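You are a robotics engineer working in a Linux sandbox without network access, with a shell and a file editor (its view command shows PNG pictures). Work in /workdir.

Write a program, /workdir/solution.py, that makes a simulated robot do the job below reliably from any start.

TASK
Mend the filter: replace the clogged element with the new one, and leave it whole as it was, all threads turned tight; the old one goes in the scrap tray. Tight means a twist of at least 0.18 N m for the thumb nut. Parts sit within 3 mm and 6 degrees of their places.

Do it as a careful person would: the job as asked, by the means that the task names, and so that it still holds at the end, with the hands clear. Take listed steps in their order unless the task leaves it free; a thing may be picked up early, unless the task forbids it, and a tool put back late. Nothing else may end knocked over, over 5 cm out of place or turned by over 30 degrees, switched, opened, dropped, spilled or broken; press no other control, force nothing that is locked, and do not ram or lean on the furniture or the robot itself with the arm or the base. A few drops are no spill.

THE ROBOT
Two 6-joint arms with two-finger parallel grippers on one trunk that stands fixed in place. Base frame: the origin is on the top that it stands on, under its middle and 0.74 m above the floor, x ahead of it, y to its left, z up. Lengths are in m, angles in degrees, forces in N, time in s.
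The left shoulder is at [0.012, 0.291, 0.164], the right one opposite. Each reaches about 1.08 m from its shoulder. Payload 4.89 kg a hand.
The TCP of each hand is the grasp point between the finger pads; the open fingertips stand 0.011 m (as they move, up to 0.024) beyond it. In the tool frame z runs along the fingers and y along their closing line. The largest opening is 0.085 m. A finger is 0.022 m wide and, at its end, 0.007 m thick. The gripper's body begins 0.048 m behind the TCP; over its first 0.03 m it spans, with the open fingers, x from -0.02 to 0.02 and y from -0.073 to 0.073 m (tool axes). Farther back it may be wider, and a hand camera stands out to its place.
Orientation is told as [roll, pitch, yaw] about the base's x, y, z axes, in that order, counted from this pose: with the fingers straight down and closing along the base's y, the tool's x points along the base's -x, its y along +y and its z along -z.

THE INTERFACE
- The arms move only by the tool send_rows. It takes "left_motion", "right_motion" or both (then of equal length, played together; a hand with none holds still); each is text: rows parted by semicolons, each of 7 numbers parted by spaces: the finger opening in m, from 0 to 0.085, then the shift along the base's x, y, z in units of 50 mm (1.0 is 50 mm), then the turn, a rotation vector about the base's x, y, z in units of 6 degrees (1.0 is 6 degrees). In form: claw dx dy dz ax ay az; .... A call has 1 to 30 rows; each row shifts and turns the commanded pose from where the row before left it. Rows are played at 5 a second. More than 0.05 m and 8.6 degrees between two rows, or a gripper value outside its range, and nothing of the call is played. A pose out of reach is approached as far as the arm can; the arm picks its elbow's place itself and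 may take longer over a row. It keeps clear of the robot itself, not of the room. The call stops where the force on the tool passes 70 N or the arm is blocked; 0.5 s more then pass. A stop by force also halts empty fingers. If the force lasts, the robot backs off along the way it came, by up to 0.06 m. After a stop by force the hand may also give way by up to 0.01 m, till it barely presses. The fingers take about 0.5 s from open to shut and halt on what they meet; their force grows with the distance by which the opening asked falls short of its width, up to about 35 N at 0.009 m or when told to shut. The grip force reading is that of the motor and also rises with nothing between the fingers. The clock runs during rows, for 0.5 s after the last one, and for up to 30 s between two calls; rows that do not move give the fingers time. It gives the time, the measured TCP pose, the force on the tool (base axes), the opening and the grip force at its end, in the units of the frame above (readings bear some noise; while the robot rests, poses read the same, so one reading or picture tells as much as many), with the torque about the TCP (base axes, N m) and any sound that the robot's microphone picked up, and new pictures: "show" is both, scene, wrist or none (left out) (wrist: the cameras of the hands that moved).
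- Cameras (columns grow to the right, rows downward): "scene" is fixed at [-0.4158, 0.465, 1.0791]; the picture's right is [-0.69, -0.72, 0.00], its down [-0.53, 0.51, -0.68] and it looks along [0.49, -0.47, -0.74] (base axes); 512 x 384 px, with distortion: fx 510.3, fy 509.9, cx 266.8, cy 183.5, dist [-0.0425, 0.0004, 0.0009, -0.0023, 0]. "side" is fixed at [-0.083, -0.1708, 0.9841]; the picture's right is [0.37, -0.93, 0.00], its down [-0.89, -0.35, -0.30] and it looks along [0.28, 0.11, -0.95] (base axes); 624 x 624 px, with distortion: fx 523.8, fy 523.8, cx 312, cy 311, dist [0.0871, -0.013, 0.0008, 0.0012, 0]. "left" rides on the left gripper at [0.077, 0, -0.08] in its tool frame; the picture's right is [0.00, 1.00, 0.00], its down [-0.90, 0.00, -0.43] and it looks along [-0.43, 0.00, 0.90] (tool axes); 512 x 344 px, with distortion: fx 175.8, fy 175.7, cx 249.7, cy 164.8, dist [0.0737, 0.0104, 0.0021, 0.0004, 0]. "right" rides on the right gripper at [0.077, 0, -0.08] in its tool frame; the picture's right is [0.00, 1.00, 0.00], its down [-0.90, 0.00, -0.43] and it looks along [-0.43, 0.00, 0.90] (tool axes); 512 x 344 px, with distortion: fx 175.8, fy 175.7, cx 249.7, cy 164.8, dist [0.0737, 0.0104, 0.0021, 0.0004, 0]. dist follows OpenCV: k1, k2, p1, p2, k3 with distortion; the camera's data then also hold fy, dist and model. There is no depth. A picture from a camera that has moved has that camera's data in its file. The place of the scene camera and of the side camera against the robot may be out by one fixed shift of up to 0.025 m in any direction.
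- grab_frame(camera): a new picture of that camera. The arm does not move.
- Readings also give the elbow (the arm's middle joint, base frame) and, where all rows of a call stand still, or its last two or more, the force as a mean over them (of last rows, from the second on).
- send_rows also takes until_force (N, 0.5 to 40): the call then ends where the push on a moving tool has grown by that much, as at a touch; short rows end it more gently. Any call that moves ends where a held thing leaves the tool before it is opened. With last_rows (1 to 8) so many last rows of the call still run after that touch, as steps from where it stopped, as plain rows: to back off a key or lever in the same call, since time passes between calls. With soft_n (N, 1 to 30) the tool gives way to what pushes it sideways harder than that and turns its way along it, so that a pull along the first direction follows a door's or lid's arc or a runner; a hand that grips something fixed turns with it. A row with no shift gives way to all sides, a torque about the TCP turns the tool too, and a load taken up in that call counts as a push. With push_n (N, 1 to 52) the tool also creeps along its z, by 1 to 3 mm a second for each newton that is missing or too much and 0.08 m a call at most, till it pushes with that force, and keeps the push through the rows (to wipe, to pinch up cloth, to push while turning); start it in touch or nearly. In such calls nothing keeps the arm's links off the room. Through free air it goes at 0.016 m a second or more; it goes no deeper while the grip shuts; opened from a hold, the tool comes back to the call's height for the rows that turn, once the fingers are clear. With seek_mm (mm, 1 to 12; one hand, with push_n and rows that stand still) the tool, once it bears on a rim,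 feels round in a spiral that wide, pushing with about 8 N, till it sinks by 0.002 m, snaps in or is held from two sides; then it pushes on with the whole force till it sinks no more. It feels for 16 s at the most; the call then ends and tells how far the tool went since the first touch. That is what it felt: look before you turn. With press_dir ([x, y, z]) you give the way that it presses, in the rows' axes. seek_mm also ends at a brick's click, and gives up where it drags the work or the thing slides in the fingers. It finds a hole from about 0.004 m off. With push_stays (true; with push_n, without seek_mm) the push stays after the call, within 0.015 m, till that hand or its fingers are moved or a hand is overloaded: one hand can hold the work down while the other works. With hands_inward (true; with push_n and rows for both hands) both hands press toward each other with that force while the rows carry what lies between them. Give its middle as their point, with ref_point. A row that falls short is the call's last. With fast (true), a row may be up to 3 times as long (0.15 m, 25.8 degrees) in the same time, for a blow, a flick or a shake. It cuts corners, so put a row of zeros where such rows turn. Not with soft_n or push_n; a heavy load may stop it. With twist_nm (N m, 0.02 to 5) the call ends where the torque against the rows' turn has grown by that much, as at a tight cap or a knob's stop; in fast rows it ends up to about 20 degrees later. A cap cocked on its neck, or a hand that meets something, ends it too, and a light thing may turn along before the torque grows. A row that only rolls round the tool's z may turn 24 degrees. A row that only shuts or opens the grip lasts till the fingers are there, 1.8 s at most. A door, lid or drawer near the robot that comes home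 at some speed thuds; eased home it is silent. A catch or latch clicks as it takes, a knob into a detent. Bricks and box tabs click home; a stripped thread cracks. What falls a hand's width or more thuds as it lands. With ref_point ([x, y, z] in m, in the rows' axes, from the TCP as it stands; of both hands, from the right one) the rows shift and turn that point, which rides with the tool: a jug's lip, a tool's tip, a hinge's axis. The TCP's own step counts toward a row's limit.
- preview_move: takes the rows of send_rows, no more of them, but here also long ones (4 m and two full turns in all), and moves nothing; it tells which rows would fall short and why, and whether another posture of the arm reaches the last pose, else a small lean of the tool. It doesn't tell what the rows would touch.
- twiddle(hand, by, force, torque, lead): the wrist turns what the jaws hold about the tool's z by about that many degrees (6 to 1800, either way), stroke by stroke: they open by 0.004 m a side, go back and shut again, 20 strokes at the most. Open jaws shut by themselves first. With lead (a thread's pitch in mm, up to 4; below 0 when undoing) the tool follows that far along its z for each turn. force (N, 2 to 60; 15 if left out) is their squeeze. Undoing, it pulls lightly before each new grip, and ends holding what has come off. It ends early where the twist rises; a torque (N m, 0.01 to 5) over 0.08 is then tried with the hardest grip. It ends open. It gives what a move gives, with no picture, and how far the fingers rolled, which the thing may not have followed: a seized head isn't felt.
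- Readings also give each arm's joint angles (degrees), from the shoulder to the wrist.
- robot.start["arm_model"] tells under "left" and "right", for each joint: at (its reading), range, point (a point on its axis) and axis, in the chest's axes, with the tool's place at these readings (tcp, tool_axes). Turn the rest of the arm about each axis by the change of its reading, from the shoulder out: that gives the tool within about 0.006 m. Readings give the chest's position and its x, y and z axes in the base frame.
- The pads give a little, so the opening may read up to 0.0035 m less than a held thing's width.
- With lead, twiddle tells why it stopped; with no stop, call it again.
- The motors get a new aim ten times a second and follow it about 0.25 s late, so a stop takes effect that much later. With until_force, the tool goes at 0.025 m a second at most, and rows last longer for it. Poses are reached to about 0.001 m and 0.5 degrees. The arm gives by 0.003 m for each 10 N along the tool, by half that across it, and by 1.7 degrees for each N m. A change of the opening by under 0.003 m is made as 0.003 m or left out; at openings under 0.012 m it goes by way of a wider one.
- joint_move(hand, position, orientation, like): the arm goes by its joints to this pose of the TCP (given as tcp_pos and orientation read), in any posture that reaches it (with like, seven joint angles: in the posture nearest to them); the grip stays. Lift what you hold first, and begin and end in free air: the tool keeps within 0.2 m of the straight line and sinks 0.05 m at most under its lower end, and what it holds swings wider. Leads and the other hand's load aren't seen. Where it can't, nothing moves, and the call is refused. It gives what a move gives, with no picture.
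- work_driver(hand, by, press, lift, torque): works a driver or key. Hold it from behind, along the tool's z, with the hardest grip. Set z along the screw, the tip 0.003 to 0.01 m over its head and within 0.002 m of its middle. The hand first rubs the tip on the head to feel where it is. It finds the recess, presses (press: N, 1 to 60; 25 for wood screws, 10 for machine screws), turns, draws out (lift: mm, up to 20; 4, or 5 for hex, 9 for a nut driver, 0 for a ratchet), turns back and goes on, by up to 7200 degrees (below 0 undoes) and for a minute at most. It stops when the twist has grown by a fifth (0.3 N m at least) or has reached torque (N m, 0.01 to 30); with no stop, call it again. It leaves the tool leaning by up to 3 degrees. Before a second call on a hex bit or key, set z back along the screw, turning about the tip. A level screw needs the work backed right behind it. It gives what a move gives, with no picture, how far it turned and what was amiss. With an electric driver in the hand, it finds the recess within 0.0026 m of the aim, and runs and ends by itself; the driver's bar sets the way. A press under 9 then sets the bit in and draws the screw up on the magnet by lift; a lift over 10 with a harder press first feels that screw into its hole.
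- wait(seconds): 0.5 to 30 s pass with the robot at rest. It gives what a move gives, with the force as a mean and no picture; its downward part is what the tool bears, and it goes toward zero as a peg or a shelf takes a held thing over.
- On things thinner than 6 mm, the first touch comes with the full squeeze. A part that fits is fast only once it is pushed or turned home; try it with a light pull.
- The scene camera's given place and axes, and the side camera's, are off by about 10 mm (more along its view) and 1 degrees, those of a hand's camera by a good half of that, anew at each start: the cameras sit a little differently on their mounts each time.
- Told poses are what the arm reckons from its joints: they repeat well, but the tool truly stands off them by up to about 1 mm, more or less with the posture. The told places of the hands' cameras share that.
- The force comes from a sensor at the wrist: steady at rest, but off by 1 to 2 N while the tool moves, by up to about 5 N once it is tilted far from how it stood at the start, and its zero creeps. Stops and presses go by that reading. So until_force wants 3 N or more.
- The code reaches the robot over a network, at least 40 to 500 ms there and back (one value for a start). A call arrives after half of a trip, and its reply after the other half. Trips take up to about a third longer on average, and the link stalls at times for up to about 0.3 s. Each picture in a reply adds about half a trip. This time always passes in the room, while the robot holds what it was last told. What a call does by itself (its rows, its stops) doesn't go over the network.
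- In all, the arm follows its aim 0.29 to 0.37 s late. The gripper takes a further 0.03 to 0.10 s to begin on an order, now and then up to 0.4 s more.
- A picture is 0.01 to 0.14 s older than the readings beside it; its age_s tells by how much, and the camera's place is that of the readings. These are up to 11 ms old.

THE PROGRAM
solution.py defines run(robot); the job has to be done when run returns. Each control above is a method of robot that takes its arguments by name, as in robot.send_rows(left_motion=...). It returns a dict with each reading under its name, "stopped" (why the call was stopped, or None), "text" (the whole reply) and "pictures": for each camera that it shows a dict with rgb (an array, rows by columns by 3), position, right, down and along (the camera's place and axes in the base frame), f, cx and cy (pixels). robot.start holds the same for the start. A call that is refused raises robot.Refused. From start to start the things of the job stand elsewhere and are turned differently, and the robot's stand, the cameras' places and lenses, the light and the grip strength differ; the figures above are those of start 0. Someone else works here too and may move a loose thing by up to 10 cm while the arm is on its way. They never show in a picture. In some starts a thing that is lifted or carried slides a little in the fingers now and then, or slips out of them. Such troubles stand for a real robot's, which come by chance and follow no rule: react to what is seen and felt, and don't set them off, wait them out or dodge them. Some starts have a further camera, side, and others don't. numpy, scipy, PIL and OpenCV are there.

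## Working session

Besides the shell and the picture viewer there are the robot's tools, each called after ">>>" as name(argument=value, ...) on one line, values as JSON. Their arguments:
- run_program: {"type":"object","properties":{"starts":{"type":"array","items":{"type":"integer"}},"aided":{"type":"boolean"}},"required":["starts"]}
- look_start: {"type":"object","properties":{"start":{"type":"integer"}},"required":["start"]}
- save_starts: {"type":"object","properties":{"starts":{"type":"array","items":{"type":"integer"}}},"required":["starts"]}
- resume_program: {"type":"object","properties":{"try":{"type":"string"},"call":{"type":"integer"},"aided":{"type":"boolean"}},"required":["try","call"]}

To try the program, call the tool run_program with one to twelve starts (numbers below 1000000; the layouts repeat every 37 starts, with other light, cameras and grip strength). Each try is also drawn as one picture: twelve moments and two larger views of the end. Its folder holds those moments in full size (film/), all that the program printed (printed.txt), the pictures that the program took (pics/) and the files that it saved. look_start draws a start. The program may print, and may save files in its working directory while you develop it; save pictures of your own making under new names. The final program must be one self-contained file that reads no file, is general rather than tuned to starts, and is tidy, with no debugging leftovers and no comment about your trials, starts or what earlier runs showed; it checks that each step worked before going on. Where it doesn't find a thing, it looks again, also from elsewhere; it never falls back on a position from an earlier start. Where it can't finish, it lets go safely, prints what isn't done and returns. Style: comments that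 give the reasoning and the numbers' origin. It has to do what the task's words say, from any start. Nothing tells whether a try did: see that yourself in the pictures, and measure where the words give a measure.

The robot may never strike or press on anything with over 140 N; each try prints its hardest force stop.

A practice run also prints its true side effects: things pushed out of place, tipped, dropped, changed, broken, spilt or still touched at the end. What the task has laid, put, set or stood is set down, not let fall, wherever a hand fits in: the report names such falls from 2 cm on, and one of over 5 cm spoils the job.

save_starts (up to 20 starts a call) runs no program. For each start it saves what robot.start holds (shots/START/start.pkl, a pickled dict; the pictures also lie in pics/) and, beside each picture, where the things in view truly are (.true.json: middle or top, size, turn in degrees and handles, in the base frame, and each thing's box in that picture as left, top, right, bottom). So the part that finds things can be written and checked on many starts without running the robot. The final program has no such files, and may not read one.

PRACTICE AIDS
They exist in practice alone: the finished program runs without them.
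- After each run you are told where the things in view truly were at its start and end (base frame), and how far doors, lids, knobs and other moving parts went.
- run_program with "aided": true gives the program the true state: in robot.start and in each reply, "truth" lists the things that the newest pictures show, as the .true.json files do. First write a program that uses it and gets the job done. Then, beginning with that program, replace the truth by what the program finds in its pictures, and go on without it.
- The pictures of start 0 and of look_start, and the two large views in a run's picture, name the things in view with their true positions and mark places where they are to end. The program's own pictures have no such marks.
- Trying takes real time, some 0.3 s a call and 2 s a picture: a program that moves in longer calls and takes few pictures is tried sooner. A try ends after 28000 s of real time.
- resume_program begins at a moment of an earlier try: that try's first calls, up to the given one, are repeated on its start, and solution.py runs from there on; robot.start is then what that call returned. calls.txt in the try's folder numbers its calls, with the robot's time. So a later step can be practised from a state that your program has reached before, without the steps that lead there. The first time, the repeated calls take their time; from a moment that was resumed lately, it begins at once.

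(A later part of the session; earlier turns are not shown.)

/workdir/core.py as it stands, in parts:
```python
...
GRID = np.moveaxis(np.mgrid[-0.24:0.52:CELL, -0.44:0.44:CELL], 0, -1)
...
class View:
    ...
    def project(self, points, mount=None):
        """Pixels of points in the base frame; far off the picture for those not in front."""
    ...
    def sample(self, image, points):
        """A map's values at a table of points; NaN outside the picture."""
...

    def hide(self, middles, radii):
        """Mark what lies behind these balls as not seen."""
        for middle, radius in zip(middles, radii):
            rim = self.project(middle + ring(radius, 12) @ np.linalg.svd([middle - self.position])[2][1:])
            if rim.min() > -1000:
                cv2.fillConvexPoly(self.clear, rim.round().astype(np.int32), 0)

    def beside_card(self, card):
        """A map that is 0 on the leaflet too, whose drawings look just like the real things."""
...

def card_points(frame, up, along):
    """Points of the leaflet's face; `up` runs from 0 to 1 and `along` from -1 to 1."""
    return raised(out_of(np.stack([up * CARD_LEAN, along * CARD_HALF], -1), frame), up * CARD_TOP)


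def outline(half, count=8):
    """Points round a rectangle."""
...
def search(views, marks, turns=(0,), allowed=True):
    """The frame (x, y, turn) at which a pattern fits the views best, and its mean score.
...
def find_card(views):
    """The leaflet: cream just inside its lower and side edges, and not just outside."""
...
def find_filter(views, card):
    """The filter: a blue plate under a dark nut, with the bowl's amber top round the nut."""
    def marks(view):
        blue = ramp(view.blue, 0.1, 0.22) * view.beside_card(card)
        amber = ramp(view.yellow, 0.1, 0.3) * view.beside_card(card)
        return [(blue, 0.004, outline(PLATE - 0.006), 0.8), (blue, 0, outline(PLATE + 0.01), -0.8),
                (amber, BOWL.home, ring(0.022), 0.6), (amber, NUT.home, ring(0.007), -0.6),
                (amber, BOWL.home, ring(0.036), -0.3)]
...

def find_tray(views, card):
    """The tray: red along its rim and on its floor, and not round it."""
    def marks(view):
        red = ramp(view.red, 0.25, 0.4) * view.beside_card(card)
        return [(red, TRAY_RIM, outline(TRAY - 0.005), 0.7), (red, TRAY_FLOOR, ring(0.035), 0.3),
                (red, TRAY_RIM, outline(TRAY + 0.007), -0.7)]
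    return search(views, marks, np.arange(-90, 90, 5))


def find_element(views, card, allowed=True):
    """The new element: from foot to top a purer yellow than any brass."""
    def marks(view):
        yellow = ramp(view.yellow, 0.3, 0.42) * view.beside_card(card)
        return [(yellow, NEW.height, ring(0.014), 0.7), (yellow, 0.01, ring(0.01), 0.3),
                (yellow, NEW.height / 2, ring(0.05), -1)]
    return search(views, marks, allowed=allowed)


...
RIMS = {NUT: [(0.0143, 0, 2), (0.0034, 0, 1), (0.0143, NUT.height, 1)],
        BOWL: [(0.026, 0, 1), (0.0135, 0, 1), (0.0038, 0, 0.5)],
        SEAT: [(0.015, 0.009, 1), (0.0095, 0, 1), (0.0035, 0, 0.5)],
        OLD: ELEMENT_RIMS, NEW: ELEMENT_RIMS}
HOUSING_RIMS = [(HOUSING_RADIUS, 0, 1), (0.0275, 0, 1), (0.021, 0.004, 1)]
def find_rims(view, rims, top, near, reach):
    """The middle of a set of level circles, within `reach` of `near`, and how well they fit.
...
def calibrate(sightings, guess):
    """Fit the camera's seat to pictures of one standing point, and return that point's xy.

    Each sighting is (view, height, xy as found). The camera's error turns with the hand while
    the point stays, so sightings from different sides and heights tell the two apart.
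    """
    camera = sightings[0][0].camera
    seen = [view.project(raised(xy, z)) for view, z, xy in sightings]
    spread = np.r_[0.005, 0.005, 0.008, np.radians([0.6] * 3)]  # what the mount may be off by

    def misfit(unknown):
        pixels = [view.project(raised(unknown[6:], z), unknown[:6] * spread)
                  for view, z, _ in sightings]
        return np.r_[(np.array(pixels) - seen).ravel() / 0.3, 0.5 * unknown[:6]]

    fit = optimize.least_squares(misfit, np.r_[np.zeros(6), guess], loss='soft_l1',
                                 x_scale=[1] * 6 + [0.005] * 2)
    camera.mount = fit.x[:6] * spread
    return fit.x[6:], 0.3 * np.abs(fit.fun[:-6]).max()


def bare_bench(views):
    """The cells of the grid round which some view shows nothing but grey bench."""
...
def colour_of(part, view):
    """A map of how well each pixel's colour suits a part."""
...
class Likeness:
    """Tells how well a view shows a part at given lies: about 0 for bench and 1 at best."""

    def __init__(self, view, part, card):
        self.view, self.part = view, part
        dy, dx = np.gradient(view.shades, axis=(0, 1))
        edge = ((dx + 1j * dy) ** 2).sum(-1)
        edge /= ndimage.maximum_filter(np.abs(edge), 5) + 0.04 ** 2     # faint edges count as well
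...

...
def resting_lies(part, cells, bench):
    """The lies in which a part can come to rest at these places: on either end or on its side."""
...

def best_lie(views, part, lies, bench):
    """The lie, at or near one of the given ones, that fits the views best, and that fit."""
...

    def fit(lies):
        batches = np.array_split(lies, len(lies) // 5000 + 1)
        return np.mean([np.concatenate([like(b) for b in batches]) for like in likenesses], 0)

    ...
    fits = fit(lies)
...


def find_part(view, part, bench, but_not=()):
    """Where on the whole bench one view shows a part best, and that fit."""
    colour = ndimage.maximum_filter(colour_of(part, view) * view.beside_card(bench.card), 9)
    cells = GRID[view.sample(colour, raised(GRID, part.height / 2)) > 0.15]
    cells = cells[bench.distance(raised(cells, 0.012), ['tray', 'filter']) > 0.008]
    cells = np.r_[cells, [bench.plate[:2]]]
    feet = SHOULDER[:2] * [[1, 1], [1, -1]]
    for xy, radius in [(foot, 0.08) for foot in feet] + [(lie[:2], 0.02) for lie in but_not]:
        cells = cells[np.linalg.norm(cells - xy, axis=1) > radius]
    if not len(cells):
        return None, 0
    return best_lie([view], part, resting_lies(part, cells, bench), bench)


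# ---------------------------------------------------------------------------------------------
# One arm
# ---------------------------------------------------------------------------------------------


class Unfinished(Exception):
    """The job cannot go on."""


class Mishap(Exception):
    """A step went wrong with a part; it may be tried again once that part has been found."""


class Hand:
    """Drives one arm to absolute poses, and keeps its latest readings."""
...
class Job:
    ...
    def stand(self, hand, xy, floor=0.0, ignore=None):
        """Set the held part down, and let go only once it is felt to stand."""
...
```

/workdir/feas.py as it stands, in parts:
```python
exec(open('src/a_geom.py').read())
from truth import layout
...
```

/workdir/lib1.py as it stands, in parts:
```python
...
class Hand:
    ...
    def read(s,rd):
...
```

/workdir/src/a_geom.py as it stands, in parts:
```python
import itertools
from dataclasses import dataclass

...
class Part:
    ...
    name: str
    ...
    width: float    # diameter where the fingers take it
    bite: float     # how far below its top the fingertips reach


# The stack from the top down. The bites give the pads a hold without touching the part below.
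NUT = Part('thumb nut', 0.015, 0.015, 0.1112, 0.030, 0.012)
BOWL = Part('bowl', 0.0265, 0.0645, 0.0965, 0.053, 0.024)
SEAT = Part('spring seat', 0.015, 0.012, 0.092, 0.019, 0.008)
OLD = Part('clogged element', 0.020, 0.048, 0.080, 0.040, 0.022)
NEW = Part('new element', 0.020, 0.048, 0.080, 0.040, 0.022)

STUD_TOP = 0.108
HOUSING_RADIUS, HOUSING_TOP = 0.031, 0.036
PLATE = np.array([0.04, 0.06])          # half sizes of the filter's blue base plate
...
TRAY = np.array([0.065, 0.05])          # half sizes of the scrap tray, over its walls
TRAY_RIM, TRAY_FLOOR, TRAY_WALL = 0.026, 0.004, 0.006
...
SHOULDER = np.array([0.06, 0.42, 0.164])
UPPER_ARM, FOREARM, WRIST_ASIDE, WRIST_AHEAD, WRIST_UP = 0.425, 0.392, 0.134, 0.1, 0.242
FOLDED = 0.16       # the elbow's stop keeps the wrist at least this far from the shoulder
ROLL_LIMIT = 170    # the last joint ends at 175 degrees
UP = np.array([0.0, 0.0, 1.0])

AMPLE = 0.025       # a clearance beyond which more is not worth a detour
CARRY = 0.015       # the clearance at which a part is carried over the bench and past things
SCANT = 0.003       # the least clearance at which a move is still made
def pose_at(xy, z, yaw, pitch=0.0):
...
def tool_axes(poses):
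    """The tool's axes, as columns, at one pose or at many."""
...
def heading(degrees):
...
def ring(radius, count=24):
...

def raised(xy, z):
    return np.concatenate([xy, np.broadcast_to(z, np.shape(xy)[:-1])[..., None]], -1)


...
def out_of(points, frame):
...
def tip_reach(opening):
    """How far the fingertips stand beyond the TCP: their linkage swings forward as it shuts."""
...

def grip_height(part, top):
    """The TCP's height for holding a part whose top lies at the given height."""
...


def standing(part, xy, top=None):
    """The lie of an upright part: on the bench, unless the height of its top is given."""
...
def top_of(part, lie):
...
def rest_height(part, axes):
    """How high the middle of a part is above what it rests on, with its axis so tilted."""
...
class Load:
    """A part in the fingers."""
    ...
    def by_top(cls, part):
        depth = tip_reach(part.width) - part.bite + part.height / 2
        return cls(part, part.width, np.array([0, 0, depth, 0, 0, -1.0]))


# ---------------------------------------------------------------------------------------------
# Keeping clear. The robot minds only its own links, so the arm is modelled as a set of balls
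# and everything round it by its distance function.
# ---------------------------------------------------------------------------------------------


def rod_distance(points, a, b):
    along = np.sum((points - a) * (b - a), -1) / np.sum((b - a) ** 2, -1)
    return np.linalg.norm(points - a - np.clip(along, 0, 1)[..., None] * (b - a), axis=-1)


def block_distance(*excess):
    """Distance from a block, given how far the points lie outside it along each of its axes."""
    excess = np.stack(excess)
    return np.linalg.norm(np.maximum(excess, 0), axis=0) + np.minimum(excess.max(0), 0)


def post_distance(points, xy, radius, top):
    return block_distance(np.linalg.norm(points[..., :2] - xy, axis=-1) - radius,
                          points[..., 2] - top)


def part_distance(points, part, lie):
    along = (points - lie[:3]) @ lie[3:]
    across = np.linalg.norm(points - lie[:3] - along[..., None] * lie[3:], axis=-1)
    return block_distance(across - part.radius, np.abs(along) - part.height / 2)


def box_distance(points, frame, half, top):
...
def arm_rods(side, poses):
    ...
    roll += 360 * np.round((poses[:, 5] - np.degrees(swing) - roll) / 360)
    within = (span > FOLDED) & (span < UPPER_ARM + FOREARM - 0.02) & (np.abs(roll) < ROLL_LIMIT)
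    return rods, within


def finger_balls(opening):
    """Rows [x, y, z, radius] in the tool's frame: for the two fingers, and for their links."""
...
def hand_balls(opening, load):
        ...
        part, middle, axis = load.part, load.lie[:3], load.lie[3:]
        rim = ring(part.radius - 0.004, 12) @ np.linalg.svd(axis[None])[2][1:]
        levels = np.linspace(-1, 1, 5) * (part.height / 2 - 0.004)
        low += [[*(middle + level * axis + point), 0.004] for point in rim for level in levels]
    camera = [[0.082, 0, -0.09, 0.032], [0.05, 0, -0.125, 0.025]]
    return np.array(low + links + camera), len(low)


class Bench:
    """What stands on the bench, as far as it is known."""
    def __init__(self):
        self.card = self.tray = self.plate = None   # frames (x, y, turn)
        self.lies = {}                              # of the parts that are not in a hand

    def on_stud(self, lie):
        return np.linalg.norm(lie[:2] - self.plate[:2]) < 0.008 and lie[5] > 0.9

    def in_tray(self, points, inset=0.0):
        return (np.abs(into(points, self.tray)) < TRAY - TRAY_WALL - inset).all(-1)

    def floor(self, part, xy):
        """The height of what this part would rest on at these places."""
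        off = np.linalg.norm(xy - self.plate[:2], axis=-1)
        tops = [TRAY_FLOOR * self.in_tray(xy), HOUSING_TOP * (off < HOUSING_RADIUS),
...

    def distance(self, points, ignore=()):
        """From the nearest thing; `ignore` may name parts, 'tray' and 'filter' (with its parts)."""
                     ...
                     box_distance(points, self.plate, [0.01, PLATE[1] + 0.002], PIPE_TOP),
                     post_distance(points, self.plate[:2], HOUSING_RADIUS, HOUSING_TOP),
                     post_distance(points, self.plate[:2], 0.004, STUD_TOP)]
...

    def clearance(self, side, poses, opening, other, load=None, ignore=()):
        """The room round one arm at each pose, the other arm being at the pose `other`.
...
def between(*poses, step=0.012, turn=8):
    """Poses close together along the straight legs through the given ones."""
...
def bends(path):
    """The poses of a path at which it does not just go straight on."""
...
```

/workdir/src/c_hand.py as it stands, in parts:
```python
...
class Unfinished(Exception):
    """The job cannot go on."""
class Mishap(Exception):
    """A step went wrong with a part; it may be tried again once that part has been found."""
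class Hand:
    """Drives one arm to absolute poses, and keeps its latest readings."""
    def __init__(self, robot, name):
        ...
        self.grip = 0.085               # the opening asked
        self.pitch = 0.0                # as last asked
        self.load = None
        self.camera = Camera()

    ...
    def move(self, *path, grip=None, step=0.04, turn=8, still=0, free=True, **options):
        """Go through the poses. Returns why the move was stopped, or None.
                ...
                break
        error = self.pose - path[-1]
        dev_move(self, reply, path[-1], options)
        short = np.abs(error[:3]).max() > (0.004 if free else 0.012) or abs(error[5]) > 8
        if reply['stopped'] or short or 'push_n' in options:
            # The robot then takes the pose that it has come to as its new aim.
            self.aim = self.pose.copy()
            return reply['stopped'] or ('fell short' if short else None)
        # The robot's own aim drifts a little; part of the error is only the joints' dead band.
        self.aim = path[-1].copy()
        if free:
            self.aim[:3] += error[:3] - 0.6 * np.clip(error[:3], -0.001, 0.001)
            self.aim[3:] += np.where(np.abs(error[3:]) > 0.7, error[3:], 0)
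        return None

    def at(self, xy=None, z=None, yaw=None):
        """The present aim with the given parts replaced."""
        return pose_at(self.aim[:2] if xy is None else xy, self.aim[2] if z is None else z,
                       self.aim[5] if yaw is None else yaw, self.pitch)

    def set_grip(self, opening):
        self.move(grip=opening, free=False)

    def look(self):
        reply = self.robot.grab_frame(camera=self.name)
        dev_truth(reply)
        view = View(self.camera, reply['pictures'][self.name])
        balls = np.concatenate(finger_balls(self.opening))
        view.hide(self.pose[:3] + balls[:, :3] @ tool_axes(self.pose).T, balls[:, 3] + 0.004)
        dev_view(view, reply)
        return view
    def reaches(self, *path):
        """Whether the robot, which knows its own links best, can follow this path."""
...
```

```bash
cd /workdir; python3 - <<'E'
import re
def sub(f, a, b, n=1):
    s=open(f).read(); assert s.count(a)>=1,(f,a); 
    if n==1: assert s.count(a)==1,(f,a,s.count(a))
    open(f,'w').write(s.replace(a,b))
A='src/a_geom.py'; B='src/b_see.py'; C='src/c_hand.py'
sub(A,'''    bite: float     # how far below its top the fingertips reach
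''','''    bite: float     # how far below its top the fingertips reach
    reversible: bool    # whether its two ends are alike
''')
sub(A,"0.030, 0.012)","0.030, 0.012, True)")
sub(A,"0.053, 0.024)","0.053, 0.024, False)")
sub(A,"0.019, 0.008)","0.019, 0.008, False)")
sub(A,"0.040, 0.022)","0.040, 0.022, True)",2)
sub(A,'''def raised(xy, z):''','''def circle(middle, axis, radius):
    return middle + ring(radius, 12) @ np.linalg.svd([axis])[2][1:]


def raised(xy, z):''')
sub(A,'''        rim = ring(part.radius - 0.004, 12) @ np.linalg.svd(axis[None])[2][1:]
        levels = np.linspace(-1, 1, 5) * (part.height / 2 - 0.004)
        low += [[*(middle + level * axis + point), 0.004] for point in rim for level in levels]
''','''        levels = np.linspace(-1, 1, 5) * (part.height / 2 - 0.004)
        low += [[*point, 0.004] for level in levels
                for point in circle(middle + level * axis, axis, part.radius - 0.004)]
''')
sub(A,'''def grip_height(part, top):''','''def tip_drop(opening, pitch):
    """How far below the TCP the lowest corner of a finger, 0.022 wide, is."""
    return heading(abs(pitch)) @ [tip_reach(opening), 0.011]


def lifted(pose, rise):
    return pose + [0, 0, rise, 0, 0, 0]


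def grip_height(part, top):''')
sub(A,'''        return cls(part, part.width, np.array([0, 0, depth, 0, 0, -1.0]))
''','''        return cls(part, part.width, np.array([0, 0, depth, 0, 0, -1.0]))

    @property
    def upright_at(self):
        """The tool's pitch at which the part is upright."""
        return np.degrees(np.arctan2(self.lie[3], -self.lie[5]))

    @property
    def pitch(self):
        """The nearest pitch to that which keeps the camera and the wrist off the bench."""
        return np.clip(self.upright_at, -35, 55)


def holds(part, lie, floor):
    """Ways to take a part however it lies, as (pose, load). The fingers close level."""
    on_end = abs(lie[5]) > 0.9
    along = np.degrees(np.arctan2(lie[4], lie[3]))
    axes = [lie[3:], -lie[3:]] if part.reversible and not on_end else [lie[3:]]
    turns, pitches = range(-450, 451, 15 if on_end else 90), range(-40, 41, 10)
    for axis, turn, pitch in itertools.product(axes, turns, pitches):
        pose = pose_at([0, 0], 0, along + turn, pitch)
        tool = tool_axes(pose)
        if abs(tool[:, 1] @ axis) > 0.7:
            width, point = part.height, lie[:3]
        else:   # a hold near the end that is to be uppermost keeps the hand off the bench
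            width = 2 * part.radius
            point = lie[:3] + axis * np.sign(axis[2] + 0.7) * max(part.height / 2 - 0.014, 0)
        pose[:3] = point - tool[:, 2] * (tip_reach(width) - 0.008)
        pose[2] = max(pose[2], floor + 0.002 + tip_drop(width, pitch))
        yield pose, Load(part, width, np.r_[(lie[:3] - pose[:3]) @ tool, axis @ tool])
''')
sub(A,'''    within = (span > FOLDED) & (span < UPPER_ARM + FOREARM - 0.02) & (np.abs(roll) < ROLL_LIMIT)
    return rods, within
''','''    within = (span > FOLDED) & (span < UPPER_ARM + FOREARM - 0.02) & (np.abs(roll) < ROLL_LIMIT)
    return rods, within & (wrist[:, 0] < WALL_LIMIT)
''')
sub(A,'''UP = np.array''','''WALL_LIMIT = 0.38   # the wall stands about 0.5 ahead; the wrist goes no farther than this
UP = np.array''')
sub(A,'''        self.lies = {}                              # of the parts that are not in a hand

''','''        self.lies = {}                              # of the parts that are not in a hand

    @property
    def stud(self):
        return self.plate[:2]

''')
s=open(A).read()
s=s.replace("np.linalg.norm(lie[:2] - self.plate[:2])","np.linalg.norm(lie[:2] - self.stud)").replace("np.linalg.norm(xy - self.plate[:2], axis=-1)","np.linalg.norm(xy - self.stud, axis=-1)").replace("post_distance(points, self.plate[:2],","post_distance(points, self.stud,")
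open(A,'w').write(s)

sub(B,s:=open(B).read()[open(B).read().index("    def hide(self"):open(B).read().index("def card_points")],'''    def blank(self, mask, points):
        """Zero what lies within the outline of these points."""
        pixels = self.project(points)
        if pixels.min() > -1000:
            cv2.fillConvexPoly(mask, cv2.convexHull(pixels.round().astype(np.int32)), 0)

    def beside(self, card, parts=()):
        """A map that is 0 on the fingers, on the given (part, lie)s and on the leaflet.

        The leaflet's drawings look just like the real things.
        """
        mask = self.clear.copy()
        face = card_points(card, *np.mgrid[0:1:15j, -1:1:20j])
        for i, j in np.ndindex(14, 19):
            self.blank(mask, face[i:i + 2, j:j + 2].reshape(-1, 3))
        for part, lie in parts:
            ends = lie[:3] + np.outer([-1, 1], lie[3:]) * (part.height / 2 + 0.002)
            self.blank(mask, np.vstack([circle(end, lie[3:], part.radius + 0.003) for end in ends]))
        return mask


''')
sub(B,"beside_card(card)","beside(card)",2)
sub(B,'''def find_tray(views, card):''','''def find_tray(views, card, allowed=True):''')
sub(B,'''    return search(views, marks, np.arange(-90, 90, 5))''','''    return search(views, marks, np.arange(-90, 90, 5), allowed)''')
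sub(B,'''def find_element(views, card, allowed=True):''','''def find_element(views, card):''')
sub(B,'''    return search(views, marks, allowed=allowed)''','''    return search(views, marks)''')
sub(B,'''    def __init__(self, view, part, card):''','''    def __init__(self, view, part, mask):''')
sub(B,'''        maps *= view.beside(card)[..., None]
''','''        maps *= mask[..., None]
''')
s=open(B).read()
s=s[:s.index("def best_lie")]+'''def best_lie(views, part, lies, bench, hidden=()):
    """The lie, at or near one of the given ones, that fits the views best, and that fit."""
    likenesses = [Likeness(view, part, view.beside(bench.card, hidden)) for view in views]
'''+s[s.index("\n    def fit(lies):"):s.index("def find_part")]+'''def find_part(view, part, bench, but_not=()):
    """Where on the whole bench one view shows a part best, and that fit."""
    others = [item for item in bench.lies.items() if item[0] is not part]
    colour = ndimage.maximum_filter(colour_of(part, view) * view.beside(bench.card, others), 9)
    cells = GRID[view.sample(colour, raised(GRID, part.height / 2)) > 0.15]
    cells = cells[bench.distance(raised(cells, 0.012), [part, 'tray', 'filter']) > 0.008]
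    cells = np.r_[cells[cells[:, 0] > BENCH_EDGE], [bench.stud]]
    feet = SHOULDER[:2] * [[1, 1], [1, -1]]
    for xy, radius in [(foot, 0.08) for foot in feet] + [(xy, 0.02) for xy in but_not]:
        cells = cells[np.linalg.norm(cells - xy, axis=1) > radius]
    if not len(cells):
        return None, 0
    return best_lie([view], part, resting_lies(part, cells, bench), bench, others)


def find_near(views, part, xy, bench):
    """How a part lies within 0.03 of a place, going by close views from several sides; the fit."""
    cells = np.mgrid[-0.03:0.031:0.003, -0.03:0.031:0.003].reshape(2, -1).T
    lies = resting_lies(part, xy + cells[np.linalg.norm(cells, axis=1) < 0.031], bench)
    if np.linalg.norm(xy - bench.stud) < 0.03:      # it may have caught on its way down the stud
        caught = [standing(part, bench.stud, part.home + up) for up in np.arange(0, 0.03, 0.002)]
        lies = np.r_[lies, caught]
    others = [(other, lie) for other, lie in bench.lies.items() if not bench.on_stud(lie)]
    lie, fit = best_lie(views, part, lies, bench, others)
    if part.reversible and lie[5] < 0:
        lie[3:] *= -1
    return lie, fit
'''
open(B,'w').write(s)
sub(A,'''STUD_TOP = 0.108
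''','''BENCH_EDGE = -0.08  # x of the edge behind the robot
STUD_TOP = 0.108
''')
sub(C,'''        balls = np.concatenate(finger_balls(self.opening))
        view.hide(self.pose[:3] + balls[:, :3] @ tool_axes(self.pose).T, balls[:, 3] + 0.004)
''','''        for *point, radius in np.concatenate(finger_balls(self.opening)):
            middle = self.pose[:3] + tool_axes(self.pose) @ point
            view.blank(view.clear, circle(middle, middle - view.position, radius + 0.004))
''')
sub(C,'''        self.pitch = 0.0                # as last asked
''','''        self.pitch = 0.0                # as last asked; a stop leaves the aim a little tilted
''')
E
cat > src/d_job.py <<'E'


# ---------------------------------------------------------------------------------------------
# Both arms at the bench: getting about, and knowing where things are
# ---------------------------------------------------------------------------------------------

LOOK_OVER = 0.05    # from this far above a hold the fingers are clear and do not hide the part
FINGER_ROOM = 0.018     # how much wider than a part the fingers open to come down round it


class Worker:
    """Works with one arm at a time: the bench is too narrow for two."""

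    def __init__(self, robot):
        self.hands = [Hand(robot, 'left'), Hand(robot, 'right')]
        self.bench = Bench()
        self.hand = None        # the arm at work; the other one is swung aside
        self.views = []         # those of the untouched bench
        self.bare = None        # the cells of the grid that are fit to stand a part on

    def other(self, hand):
        return self.hands[hand is self.hands[0]]

    def room(self, hand, poses, opening, load=None, ignore=()):
        """Clearance at the poses, with the other arm out of the way."""
        other = self.other(hand)
        aside = other.pose if self.hand is hand else self.way_aside(other)[-1]
        return self.bench.clearance(hand.side, poses, opening, aside, load, ignore)

    def room_down(self, hand, poses, load, rise, ignore=()):
        """Clearance for coming down by `rise` to each pose, to take or leave this load there."""
        columns = np.concatenate([lifted(poses, up) for up in np.linspace(0, rise, 5)])
        ignore = [load.part, 'bench', *ignore]
        return self.room(hand, columns, load.width + FINGER_ROOM, None, ignore).reshape(5, -1).min(0)

    def best_pose(self, hand, load, xy, ignore=()):
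        """The pose with most room in which this load rests at xy, and that room."""
        poses = np.array([pose_at(xy, 0, -hand.side * yaw, load.pitch) for yaw in range(40, 251, 10)])
        axes = tool_axes(poses)
        poses[:, :3] -= axes @ load.lie[:3]
        poses[:, 2] += rest_height(load.part, axes @ load.lie[3:])
        poses[:, 2] = np.maximum(poses[:, 2], tip_drop(load.width, load.pitch))
        poses[:, 2] += self.bench.floor(load.part, xy)
        room = self.room_down(hand, poses, load, LOOK_OVER, ignore)
        # Near 140 degrees the camera points away from both the mast and the leaflet.
        best = np.argmax(np.minimum(room, AMPLE) - 5e-5 * np.abs(np.abs(poses[:, 5]) - 140))
        return poses[best], room[best]

    @staticmethod
    def lookout(hand, yaw=90):
        """High over the bench, between the mast and the leaflet."""
        return pose_at([0.19, hand.side * 0.17], 0.36, -hand.side * yaw)

    def way_aside(self, hand):
        """Poses that swing an arm outward about its foot, as far as the leaflet lets it.

        Its shoulder then no longer hangs over the bench. The hand stays close in while it passes
        the wall, and then stretches out so that the elbow does not lean back over the work.
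        """
        foot = SHOULDER[:2] * [1, hand.side]
        bearings = np.arange(-54, 91, 12)
        radii = np.interp(bearings, [-54, -30, 20, 70], [0.32, 0.3, 0.3, 0.45])
        heights = np.interp(bearings, [-54, 0], [0.4, 0.5])
        way = np.array([pose_at(foot + r * heading(hand.side * a), z, hand.side * (a - 36))
                        for a, r, z in zip(bearings, radii, heights)])
        room = self.bench.clearance(hand.side, way, 0.085, self.lookout(self.other(hand)))
        return way[:max(1, np.cumprod(room > 0.015).sum())]

    def use(self, hand):
        """Let this arm work, with the other one swung aside."""
        if self.hand is hand:
            return
        idle = self.other(hand)
        if self.hand:
            self.travel(self.lookout(idle))
        idle.go(*self.way_aside(idle))
        if self.hand:
            hand.go(*self.way_aside(hand)[::-1], self.lookout(hand))
        self.hand = hand

    def travel(self, goal):
        """Go to a pose by the shortest way that has room."""
        hand = self.hand
        start = hand.at()
        ends = self.room(hand, [start, goal], hand.opening, hand.load)
        margin = CARRY if hand.load else AMPLE

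        def spare(poses):
            """The room beyond what is wanted; near its ends a way has no more than they have."""
            room = self.room(hand, poses, hand.opening, hand.load)
            wanted = [room_there + 0.1 * np.linalg.norm(poses[:, :2] - end[:2], axis=1)
                      for room_there, end in zip(ends, (start, goal))]
            return room - np.clip(np.minimum(*wanted), SCANT, margin) + 0.002

        # An empty hand stays up. A load is kept low, so that it has not far to fall if it slips.
        levels = (min if hand.load else max)(start[2], goal[2]) + 0.3 * np.linspace(0, 1, 13) ** 2
        levels = np.unique(np.r_[levels, max(start[2], goal[2])])
        yaws = [(start[5] + goal[5]) / 2, -hand.side * 140, -hand.side * 190]
        detours = [pose_at([x, y], 0, yaw) for x in (0.11, 0.16, 0.21)
                   for y in np.arange(-0.2, 0.21, 0.1) for yaw in yaws]
        detours.sort(key=lambda via: sum(np.hypot(*(via - end)[:2]) for end in (start, goal)))
        best, best_spare = None, -np.inf
        for corners in [[start, goal]] + [[start, via, goal] for via in detours]:
            track = between(*np.array(corners) * [1, 1, 0, 1, 1, 1])
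            table = np.repeat(track[:, None], len(levels), 1)
            table[..., 2] = levels
            spares = np.minimum(spare(table.reshape(-1, 6)), 0).reshape(len(track), -1)
            heights = levels[np.argmax(spares - 0.001 * levels, 1)]
            heights[[0, -1]] = np.maximum(heights[[0, -1]], [start[2], goal[2]])
            track[:, 2] = ndimage.maximum_filter1d(heights, 3) if hand.load else heights.max()
            least = spare(between(start, *track, goal)).min()
            if least > best_spare:
                best, best_spare = [start, *track, goal], least
            if least > -0.001:
                break
        least = self.room(hand, between(*best), hand.opening, hand.load).min()
        if least < min(SCANT, ends.min() - 0.001):
            raise Unfinished(f'the {hand.name} arm has no clear way to {goal[:3].round(3)}')
        dbg('  travel', mm(ends), mm(best_spare), len(corners), [mm(p[:3]) for p in bends(best)])
        hand.go(*bends(best)[1:], step=0.02 if hand.load else 0.04, still=1)

    # ----- finding things -----

    def survey(self):
        """Find the leaflet, the filter, the tray and the new element from high up."""
        # The arm that is nearer to the middle makes way first; each begins by backing off the wall.
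        for hand in sorted(self.hands, key=lambda hand: hand.side * hand.pose[1]):
            up = hand.at(hand.aim[:2] - [0.03, 0], max(0.36, hand.aim[2]))
            hand.go(up, self.lookout(hand, 170), still=1)
            self.views.append(hand.look())
            hand.go(self.lookout(hand), turn=20, still=1)
        self.views += [hand.look() for hand in self.hands]
        missing = self.recognise()
        for yaw in (130, 50):
            if missing:
                for hand in self.hands:
                    hand.go(self.lookout(hand, yaw), still=1)
                    self.views.append(hand.look())
                    hand.go(self.lookout(hand))
                missing = self.recognise()
        if missing:
            raise Unfinished(f'cannot see the {" or the ".join(missing)}')
        self.bare = bare_bench(self.views)

    def recognise(self):
        """Enter what the views show on the bench; returns the names of what they do not show."""
        bench = self.bench
        bench.card, card = find_card(self.views)
        bench.plate, plate = find_filter(self.views, bench.card)
        bench.tray, tray = find_tray(self.views, bench.card)
        place, element = find_element(self.views, bench.card)
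        bench.lies[NEW] = standing(NEW, place[:2])
        self.place_filter(bench.stud, STACK)
        # Each least fit lies between that of the thing, half hidden, and that of a look-alike.
        fits = {'leaflet': card > 0.18, 'filter': plate > 0.19, 'scrap tray': tray > 0.25,
                NEW.name: element > 0.2}
        say('survey', bench.card.round(3), bench.plate.round(3), bench.tray.round(3), place.round(3), np.round([card, plate, tray, element], 2))
        return [name for name, seen in fits.items() if not seen]

    def place_filter(self, xy, parts):
        self.bench.plate[:2] = xy
        self.bench.lies.update({part: standing(part, xy, part.home) for part in parts})

    def look_round(self, xy, z, count):
        """Pictures of a place from several sides, taken at height z or as little above as can be."""
        hand = self.hand
        yaws = sorted(-hand.side * np.arange(70, 231, 10), reverse=abs(hand.aim[5]) > 150)
        for rise in np.arange(0, 0.2, 0.01):
            poses = np.array([pose_at(xy, z + rise, yaw) for yaw in yaws])
            room = self.room(hand, poses, hand.opening)
            poses = poses[room > np.clip(np.median(room), SCANT, 0.01)]
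            if len(poses) > 4:
                break
        else:
            return []
        dbg('  round', mm(rise), len(poses), mm(np.median(room)))
        views = []
        for pose in poses[::-hand.side][np.linspace(0, len(poses) - 1, count).astype(int)]:
            self.travel(pose)
            views.append(hand.look())
        return views

    def calibrate_camera(self):
        """Fit the camera's seat to the top of the filter; returns where that shows, or None."""
        stack = [part for part, lie in self.bench.lies.items() if self.bench.on_stud(lie)]
        part = max(stack, key=lambda part: part.home, default=None)
        rims, top = (RIMS[part], part.home) if part else (HOUSING_RIMS, HOUSING_TOP)
        if part is NUT:
            rims = rims + [(0.026, NUT.home - BOWL.home, 1)]
        self.hand.set_grip(0.056)   # wide enough to see the top between the fingers
        sightings = []
        for rise, count in ((0.1, 2), (0.04, 3)):
            for view in self.look_round(self.bench.stud, max(top, 0.1) + rise, count):
                found, fit = find_rims(view, rims, top, self.bench.stud, 0.025)
                dbg('  sight', mm(found), round(fit, 2))
                if fit > 0.35:
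                    sightings.append((view, top, found))
        if len(sightings) < 3:
            return None
        self.views += [view for view, _, _ in sightings if part is NUT]
        return calibrate(sightings, self.bench.stud)

    def overlook(self, y=0.0):
        """A picture of the whole bench, from high over its middle or to one side of that."""
        hand = self.hand
        poses = np.array([pose_at([x, y], z, -hand.side * yaw) for z in (0.28, 0.32, 0.36)
                          for x in (0.16, 0.19) for yaw in (180, 165, 150)])
        self.travel(poses[np.minimum(self.room(hand, poses, hand.opening), AMPLE).argmax()])
        return hand.look()

    def follow_tray(self, view):
        """Take note if the tray has been moved; returns whether it has."""
        bench = self.bench
        tray, fit = find_tray([view], bench.card)
        nearby = np.linalg.norm(GRID - bench.tray[:2], axis=-1) < 0.008
        moved = fit > max(0.4, find_tray([view], bench.card, nearby)[1] + 0.15)
        say('tray', moved, mm(tray[:2] - bench.tray[:2]), round(fit, 2))
        if moved:
            bench.tray = tray
        return moved

    def review(self):
        """Take note of loose things that someone has moved, so as to keep clear of them."""
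        view, bench = self.overlook(), self.bench
        self.follow_tray(view)
        for part, lie in bench.lies.items():
            if not bench.on_stud(lie) and best_lie([view], part, lie[None], bench)[1] < 0.4:
                found, fit = find_part(view, part, bench)
                say('review', part.name, mm(lie[:2]), found is not None and mm(found[:2]), round(fit, 2))
                # A part that is merely hidden fits nowhere; a moved one goes 0.1 at most.
                if fit > 0.55 and np.linalg.norm(found[:2] - lie[:2]) < 0.12:
                    lie[:2] = found[:2]

    def sight(self, part):
        """Hover over a part that stands on the bench and find its exact place."""
        hand, lie = self.hand, self.bench.lies[part]
        for _ in range(3):
            pose, _ = self.best_pose(hand, Load.by_top(part), lie[:2])
            self.travel(pose_at(lie, top_of(part, lie) + LOOK_OVER, pose[5]))
            found, fit = find_rims(hand.look(), RIMS[part], top_of(part, lie), lie[:2], 0.025)
            say('sight', part.name, mm(found), mm(found - lie[:2]), round(fit, 2))
            if fit < 0.4:
                break
            shift, lie[:2] = np.linalg.norm(found - lie[:2]), found
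            if shift < 0.006:
                return
        raise Mishap(f'the {part.name} does not stand where it should')

    def examine(self, part, xy):
        """Look closely for a part round a place; enters its lie and returns True if it is there."""
        z = self.bench.floor(part, xy) + max(part.height, 2 * part.radius) + 0.04
        poses = np.array([pose_at(xy, z + 0.04, yaw) for yaw in range(-250, 251, 10)])
        hand = self.choose(lambda hand: self.room(hand, poses, hand.opening).max())
        if hand is None:
            return False
        self.use(hand)
        views = self.look_round(xy, z, 3)
        if not views:
            return False
        lie, fit = find_near(views, part, xy, self.bench)
        say('examine', part.name, mm(xy), mm(lie[:3]), lie[3:].round(2), round(fit, 2))
        dev_examine(self, part, xy, views)
        if fit < 0.55:
            return False
        if lie[5] > 0.97 and not self.bench.on_stud(lie):
            lie = standing(part, lie[:2], self.bench.floor(part, lie[:2]) + part.height)
        self.bench.lies[part] = lie
        return True

    def find(self, part, xy):
        """Look for a part: first where it was last, then all over, from several places."""
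        self.bench.lies.pop(part, None)
        if self.examine(part, xy):
            return
        refuted = [xy]
        for hand, y in itertools.product((self.hand, self.other(self.hand)), (0, 0.14, -0.14)):
            self.use(hand)
            lie, fit = find_part(self.overlook(y), part, self.bench, refuted)
            say('search', part.name, hand.name, y, lie is not None and mm(lie[:3]), round(fit, 2))
            if fit > 0.35:
                if self.examine(part, lie[:2]):
                    return
                refuted.append(lie[:2])
        raise Unfinished(f'the {part.name} is nowhere to be seen')

    def choose(self, room_of, first=None):
        """The first choice or the arm at work if it has room, else whichever has more, or None."""
        first = first or self.hand
        if room_of(first) > 0.01:
            return first
        hand = max(self.hands, key=room_of)
        return hand if room_of(hand) > SCANT else None


# ---------------------------------------------------------------------------------------------
# The job
# ---------------------------------------------------------------------------------------------

THREAD = 0.001      # the stud's pitch
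HOME = 0.002        # a part counts as home this near; whatever it can catch on holds it 4 mm up


class Job(Worker):
    def __init__(self, robot):
        super().__init__(robot)
        self.main = None    # the arm that takes the filter apart and puts it together
        self.whole = None   # the height at which the nut's top was felt at first

    # ----- choosing places -----

    def stud_pose(self, hand, part):
        return self.best_pose(hand, Load.by_top(part), self.bench.stud, ['filter'])

    def free_spot(self, hand, load):
        """The pose that stands this load on the bare place nearest to the filter, or None."""
        bench = self.bench
        cells = GRID[::3, ::3][self.bare[::3, ::3]]
        cells = cells[(cells[:, 0] > 0) & (np.abs(cells[:, 1]) < 0.3) & ~bench.in_tray(cells)]
        cells = cells[bench.distance(raised(cells, 0.01)) > load.part.radius + 0.025]
        for lie in bench.lies.values():     # leave room for the fingers round the others
            if not bench.on_stud(lie):
                cells = cells[np.linalg.norm(cells - lie[:2], axis=1) > 0.08]
        cells = cells[np.argsort(np.linalg.norm(cells - bench.stud, axis=1))]
        best, best_room = None, 0.008
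        for xy in cells[:150]:
            pose, room = self.best_pose(hand, load, xy)
            if room > best_room:
                best, best_room = pose, room
            if room > (0.01 if load.pitch else 0.02):
                break
        return best

    def tray_pose(self, hand):
        """The best pose for standing the old element in the tray, 12 mm off its walls; the room."""
        slack = TRAY - TRAY_WALL - OLD.radius - 0.012
        spots = out_of(np.r_[[[0, 0]], outline(slack, 2)], self.bench.tray)
        ways = [self.best_pose(hand, Load.by_top(OLD), xy, ['tray']) for xy in spots]
        return max(ways, key=lambda way: min(way[1], 0.015))

    def take_pose(self, hand, part):
        lie = self.bench.lies[part]
        if self.bench.on_stud(lie):
            return self.stud_pose(hand, part)
        return self.best_pose(hand, Load.by_top(part), lie[:2])

    def choose_main(self):
        """The arm that can lay the three parts aside and leaves the least to the other."""
        def merit(hand):
            lies, laid = dict(self.bench.lies), 0
            rooms = [self.tray_pose(hand)[1], self.take_pose(hand, NEW)[1]]
            for part in (NUT, BOWL, SEAT):
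                pose = self.free_spot(hand, Load.by_top(part))
                if pose is not None:
                    self.bench.lies[part] = standing(part, pose[:2])
                    laid += 1
            self.bench.lies = lies
            say('merit', hand.name, laid, mm(rooms))
            return laid, sum(room > 0.01 for room in rooms), min(rooms)
        return max(self.hands, key=merit)

    # ----- taking -----

    def grasp(self, pose, load):
        """Come down round a part, from just above it, and shut the fingers on it."""
        hand, part = self.hand, load.part
        clear = min(part.bite + 0.006, hand.aim[2] - pose[2]) if not pose[4] else 0.03
        hand.go(lifted(pose, clear))
        if hand.lower(pose, force=6):
            raise Mishap(f'the fingers met something on the way down to the {part.name}')
        # The seat may be caught by its flange or by its narrower top.
        least = min(load.width, part.width)
        hand.set_grip(least - 0.008)
        if not least - 0.004 < hand.opening < load.width + 0.003:
            hand.set_grip(max(load.width, hand.opening) + FINGER_ROOM)
            raise Mishap(f'the fingers did not find the {part.name}')
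        hand.load = Load(part, hand.opening, load.lie)
        del self.bench.lies[part]

    def lift(self):
        """Lift the load clear of the bench or of the stud."""
        hand, part = self.hand, self.hand.load.part
        if np.linalg.norm(hand.pose[:2] - self.bench.stud) > 0.008 or hand.pitch:
            hand.go(lifted(hand.at(), CARRY), step=0.01, still=1)
            return
        z = max(hand.aim[2], grip_height(part, STUD_TOP + CARRY + part.height))
        if hand.move(hand.at(self.bench.stud, z), step=0.005, until_force=15, still=1):
            self.release()
            raise Mishap(f'the {part.name} does not come off the stud')

    def set_right(self, part):
        """Take a part that lies over, or in a tight place, aslant and stand it in the open.

        The wrist can turn it by a good right angle; one that is upside down needs this twice.
        """
        lie = self.bench.lies[part]
        floor = lie[2] - rest_height(part, lie[3:])
        ways = []
        for (pose, load), hand in itertools.product(holds(part, lie, floor), self.hands):
            if 40 <= -hand.side * pose[5] <= 250:
                room = self.room_down(hand, pose[None], load, LOOK_OVER)[0]
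                askew = abs(load.upright_at - load.pitch) + 100 * abs(load.lie[4])
                merit = askew // 10 + (hand is not self.hand) + abs(load.pitch) / 60
                if room > 0.002:
                    ways.append((merit - 150 * min(room, 0.012), hand, pose, load))
        for _, hand, pose, load in sorted(ways, key=lambda way: way[0])[:12]:
            spot = self.free_spot(hand, load)
            if spot is None:
                continue
            self.use(hand)
            if hand.reaches(lifted(pose, LOOK_OVER), pose, lifted(spot, LOOK_OVER), spot):
                say('set right', part.name, hand.name, mm(pose[:3]), pose[3:].round(), load.width, round(load.upright_at), mm(spot[:3]), spot[3:].round())
                hand.set_grip(load.width + FINGER_ROOM)
                self.travel(lifted(pose, LOOK_OVER))
                self.grasp(pose, load)
                self.lift()
                self.lay_aside()
                return self.find(part, self.bench.lies[part][:2])
        raise Unfinished(f'neither arm can get at the {part.name}')

    def fetch(self, part, room_at_goal):
        """Take a part by its top, from wherever it is, with an arm that has room for it."""
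        self.review()
        first = self.hand if part in (OLD, NEW) else self.main
        for _ in range(4):
            if self.bench.lies[part][5] > 0.97:
                rooms = {hand: self.take_pose(hand, part)[1] for hand in self.hands}
                hand = (self.choose(lambda hand: min(rooms[hand], room_at_goal(hand)), first)
                        or self.choose(rooms.get))
                if hand:
                    break
            self.set_right(part)
        else:
            raise Unfinished(f'the {part.name} cannot be stood upright')
        self.use(hand)
        if not hand.camera.calibrated:
            xy = self.calibrate_camera()
            say('calibrated', hand.name, xy is not None and mm(xy - self.bench.stud), mm(hand.camera.mount[:3]))
        hand.set_grip(part.width + FINGER_ROOM)
        lie = self.bench.lies[part]
        if part is NUT and self.bench.on_stud(lie):
            self.unscrew(top_of(NUT, lie))
        else:
            if not self.bench.on_stud(lie):
                self.sight(part)
            pose, _ = self.take_pose(hand, part)
            pose[2] = grip_height(part, top_of(part, lie))
            if self.bench.on_stud(lie):
                self.travel(lifted(pose, LOOK_OVER))
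            else:
                pose[5] = hand.aim[5]
            self.grasp(pose, Load.by_top(part))
        self.lift()
        dev_event(self, 'lifted', part)

    # ----- putting -----

    def release(self):
        """Let go of the load, which is then taken to stand there, and go straight up."""
        hand, load = self.hand, self.hand.load
        xy = (hand.pose[:3] + tool_axes(hand.pose) @ load.lie[:3])[:2]
        top = self.bench.floor(load.part, xy) + load.part.height
        self.bench.lies[load.part], hand.load = standing(load.part, xy, top), None
        hand.set_grip(max(load.width, load.part.width) + FINGER_ROOM)
        hand.go(lifted(hand.at(), LOOK_OVER), step=0.015, still=1)

    def set_down(self, pose):
        """Lower the load to this pose, and let go only once it is felt to stand."""
        hand, part = self.hand, self.hand.load.part
        dev_event(self, 'above', part)
        touched = hand.lower(lifted(pose, -0.008))
        say('stand', part.name, touched, mm(hand.pose[2] - pose[2]))
        # It may have slid in the fingers, but not by more than they had of it.
        if not touched or hand.pose[2] - pose[2] > part.bite + 0.002:
            self.bare &= np.linalg.norm(GRID - pose[:2], axis=-1) > 0.04
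            raise Mishap(f'the {part.name} was not felt to stand')
        self.release()

    def lay_aside(self):
        pose = self.free_spot(self.hand, self.hand.load)
        if pose is None:
            raise Unfinished(f'there is no free place for the {self.hand.load.part.name}')
        self.travel(lifted(pose, CARRY))
        self.set_down(pose)

    def put_on_stud(self, top):
        """Lower the load over the stud until its top is down at this height."""
        hand, part, stud = self.hand, self.hand.load.part, self.bench.stud
        pose, room = self.stud_pose(hand, part)
        if room < SCANT:
            raise Mishap(f'the {hand.name} arm has no room at the filter')
        self.travel(pose_at(stud, grip_height(part, STUD_TOP + CARRY + part.height), pose[5]))
        dev_event(self, 'over stud', part)
        z = grip_height(part, top)
        hand.lower(hand.at(stud, z - 0.005))
        say('on stud', part.name, mm(hand.pose[2] - z), mm(hand.pose[:2] - stud))
        if hand.pose[2] > z + HOME:     # it bears on the stud's tip or on a rim
            hand.move(still=5, free=False, push_n=6, seek_mm=4)
            say('sought', part.name, mm(hand.pose[2] - z), mm(hand.pose[:2] - stud))
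        if hand.pose[2] > z + HOME:     # it is on the stud, but caught on a step
            hand.move(*[hand.at(stud + off) for off in ring(0.0015, 8)] * 2, hand.at(stud),
                      free=False, push_n=4)
            say('wiggled', part.name, mm(hand.pose[2] - z), mm(hand.pose[:2] - stud))
        if hand.pose[2] > z + HOME:
            raise Mishap(f'the {part.name} does not go home')

    # ----- the nut -----

    def stroke_ends(self):
        """The yaws between which the fingers can turn the nut: (lower, higher)."""
        yaws = np.sort(-self.hand.side * np.arange(50, 231, 5))
        poses = [pose_at(self.bench.stud, grip_height(NUT, NUT.home), yaw) for yaw in yaws]
        room = self.room(self.hand, poses, NUT.width + 0.01, ignore=['filter'])
        runs, _ = ndimage.label(room > min(0.012, 0.4 * room.max()))
        if not runs.any():
            raise Unfinished('there is no room to turn the nut')
        yaws = yaws[runs == np.bincount(runs[runs > 0]).argmax()]
        middle = (yaws[0] + yaws[-1]) / 2
        return max(yaws[0], middle - 72), min(yaws[-1], middle + 72)

    def feel_top(self):
        """Touch the nut's top with the nearly shut fingers; returns the TCP's height there."""
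        hand, z = self.hand, NUT.home + tip_reach(0.012)
        hand.set_grip(0.012)
        self.travel(pose_at(self.bench.stud, z + 0.012, np.mean(self.stroke_ends())))
        touched = hand.lower(hand.at(self.bench.stud, z - 0.004))
        felt = hand.pose[2]
        hand.go(hand.at(z=z + 0.012))
        if not touched:
            raise Unfinished('the nut is not felt on the filter')
        say('top', mm(felt - z))
        return felt

    def regrip(self, z, yaw):
        """Let go of the nut, swing back to this yaw and take it again."""
        hand = self.hand
        load, hand.load = hand.load, None
        hand.set_grip(NUT.width + 0.01)
        hand.go(pose_at(self.bench.stud, z, yaw), turn=24)
        hand.load = load
        hand.set_grip(NUT.width - 0.012)

    def stroke(self, z, yaw, **options):
        """Turn the held nut to this yaw. The nut draws the hand toward the stud's true axis."""
        hand, start = self.hand, self.hand.pose[:2]
        why = hand.move(pose_at(self.bench.stud, z, yaw), turn=24, free=False, **options)
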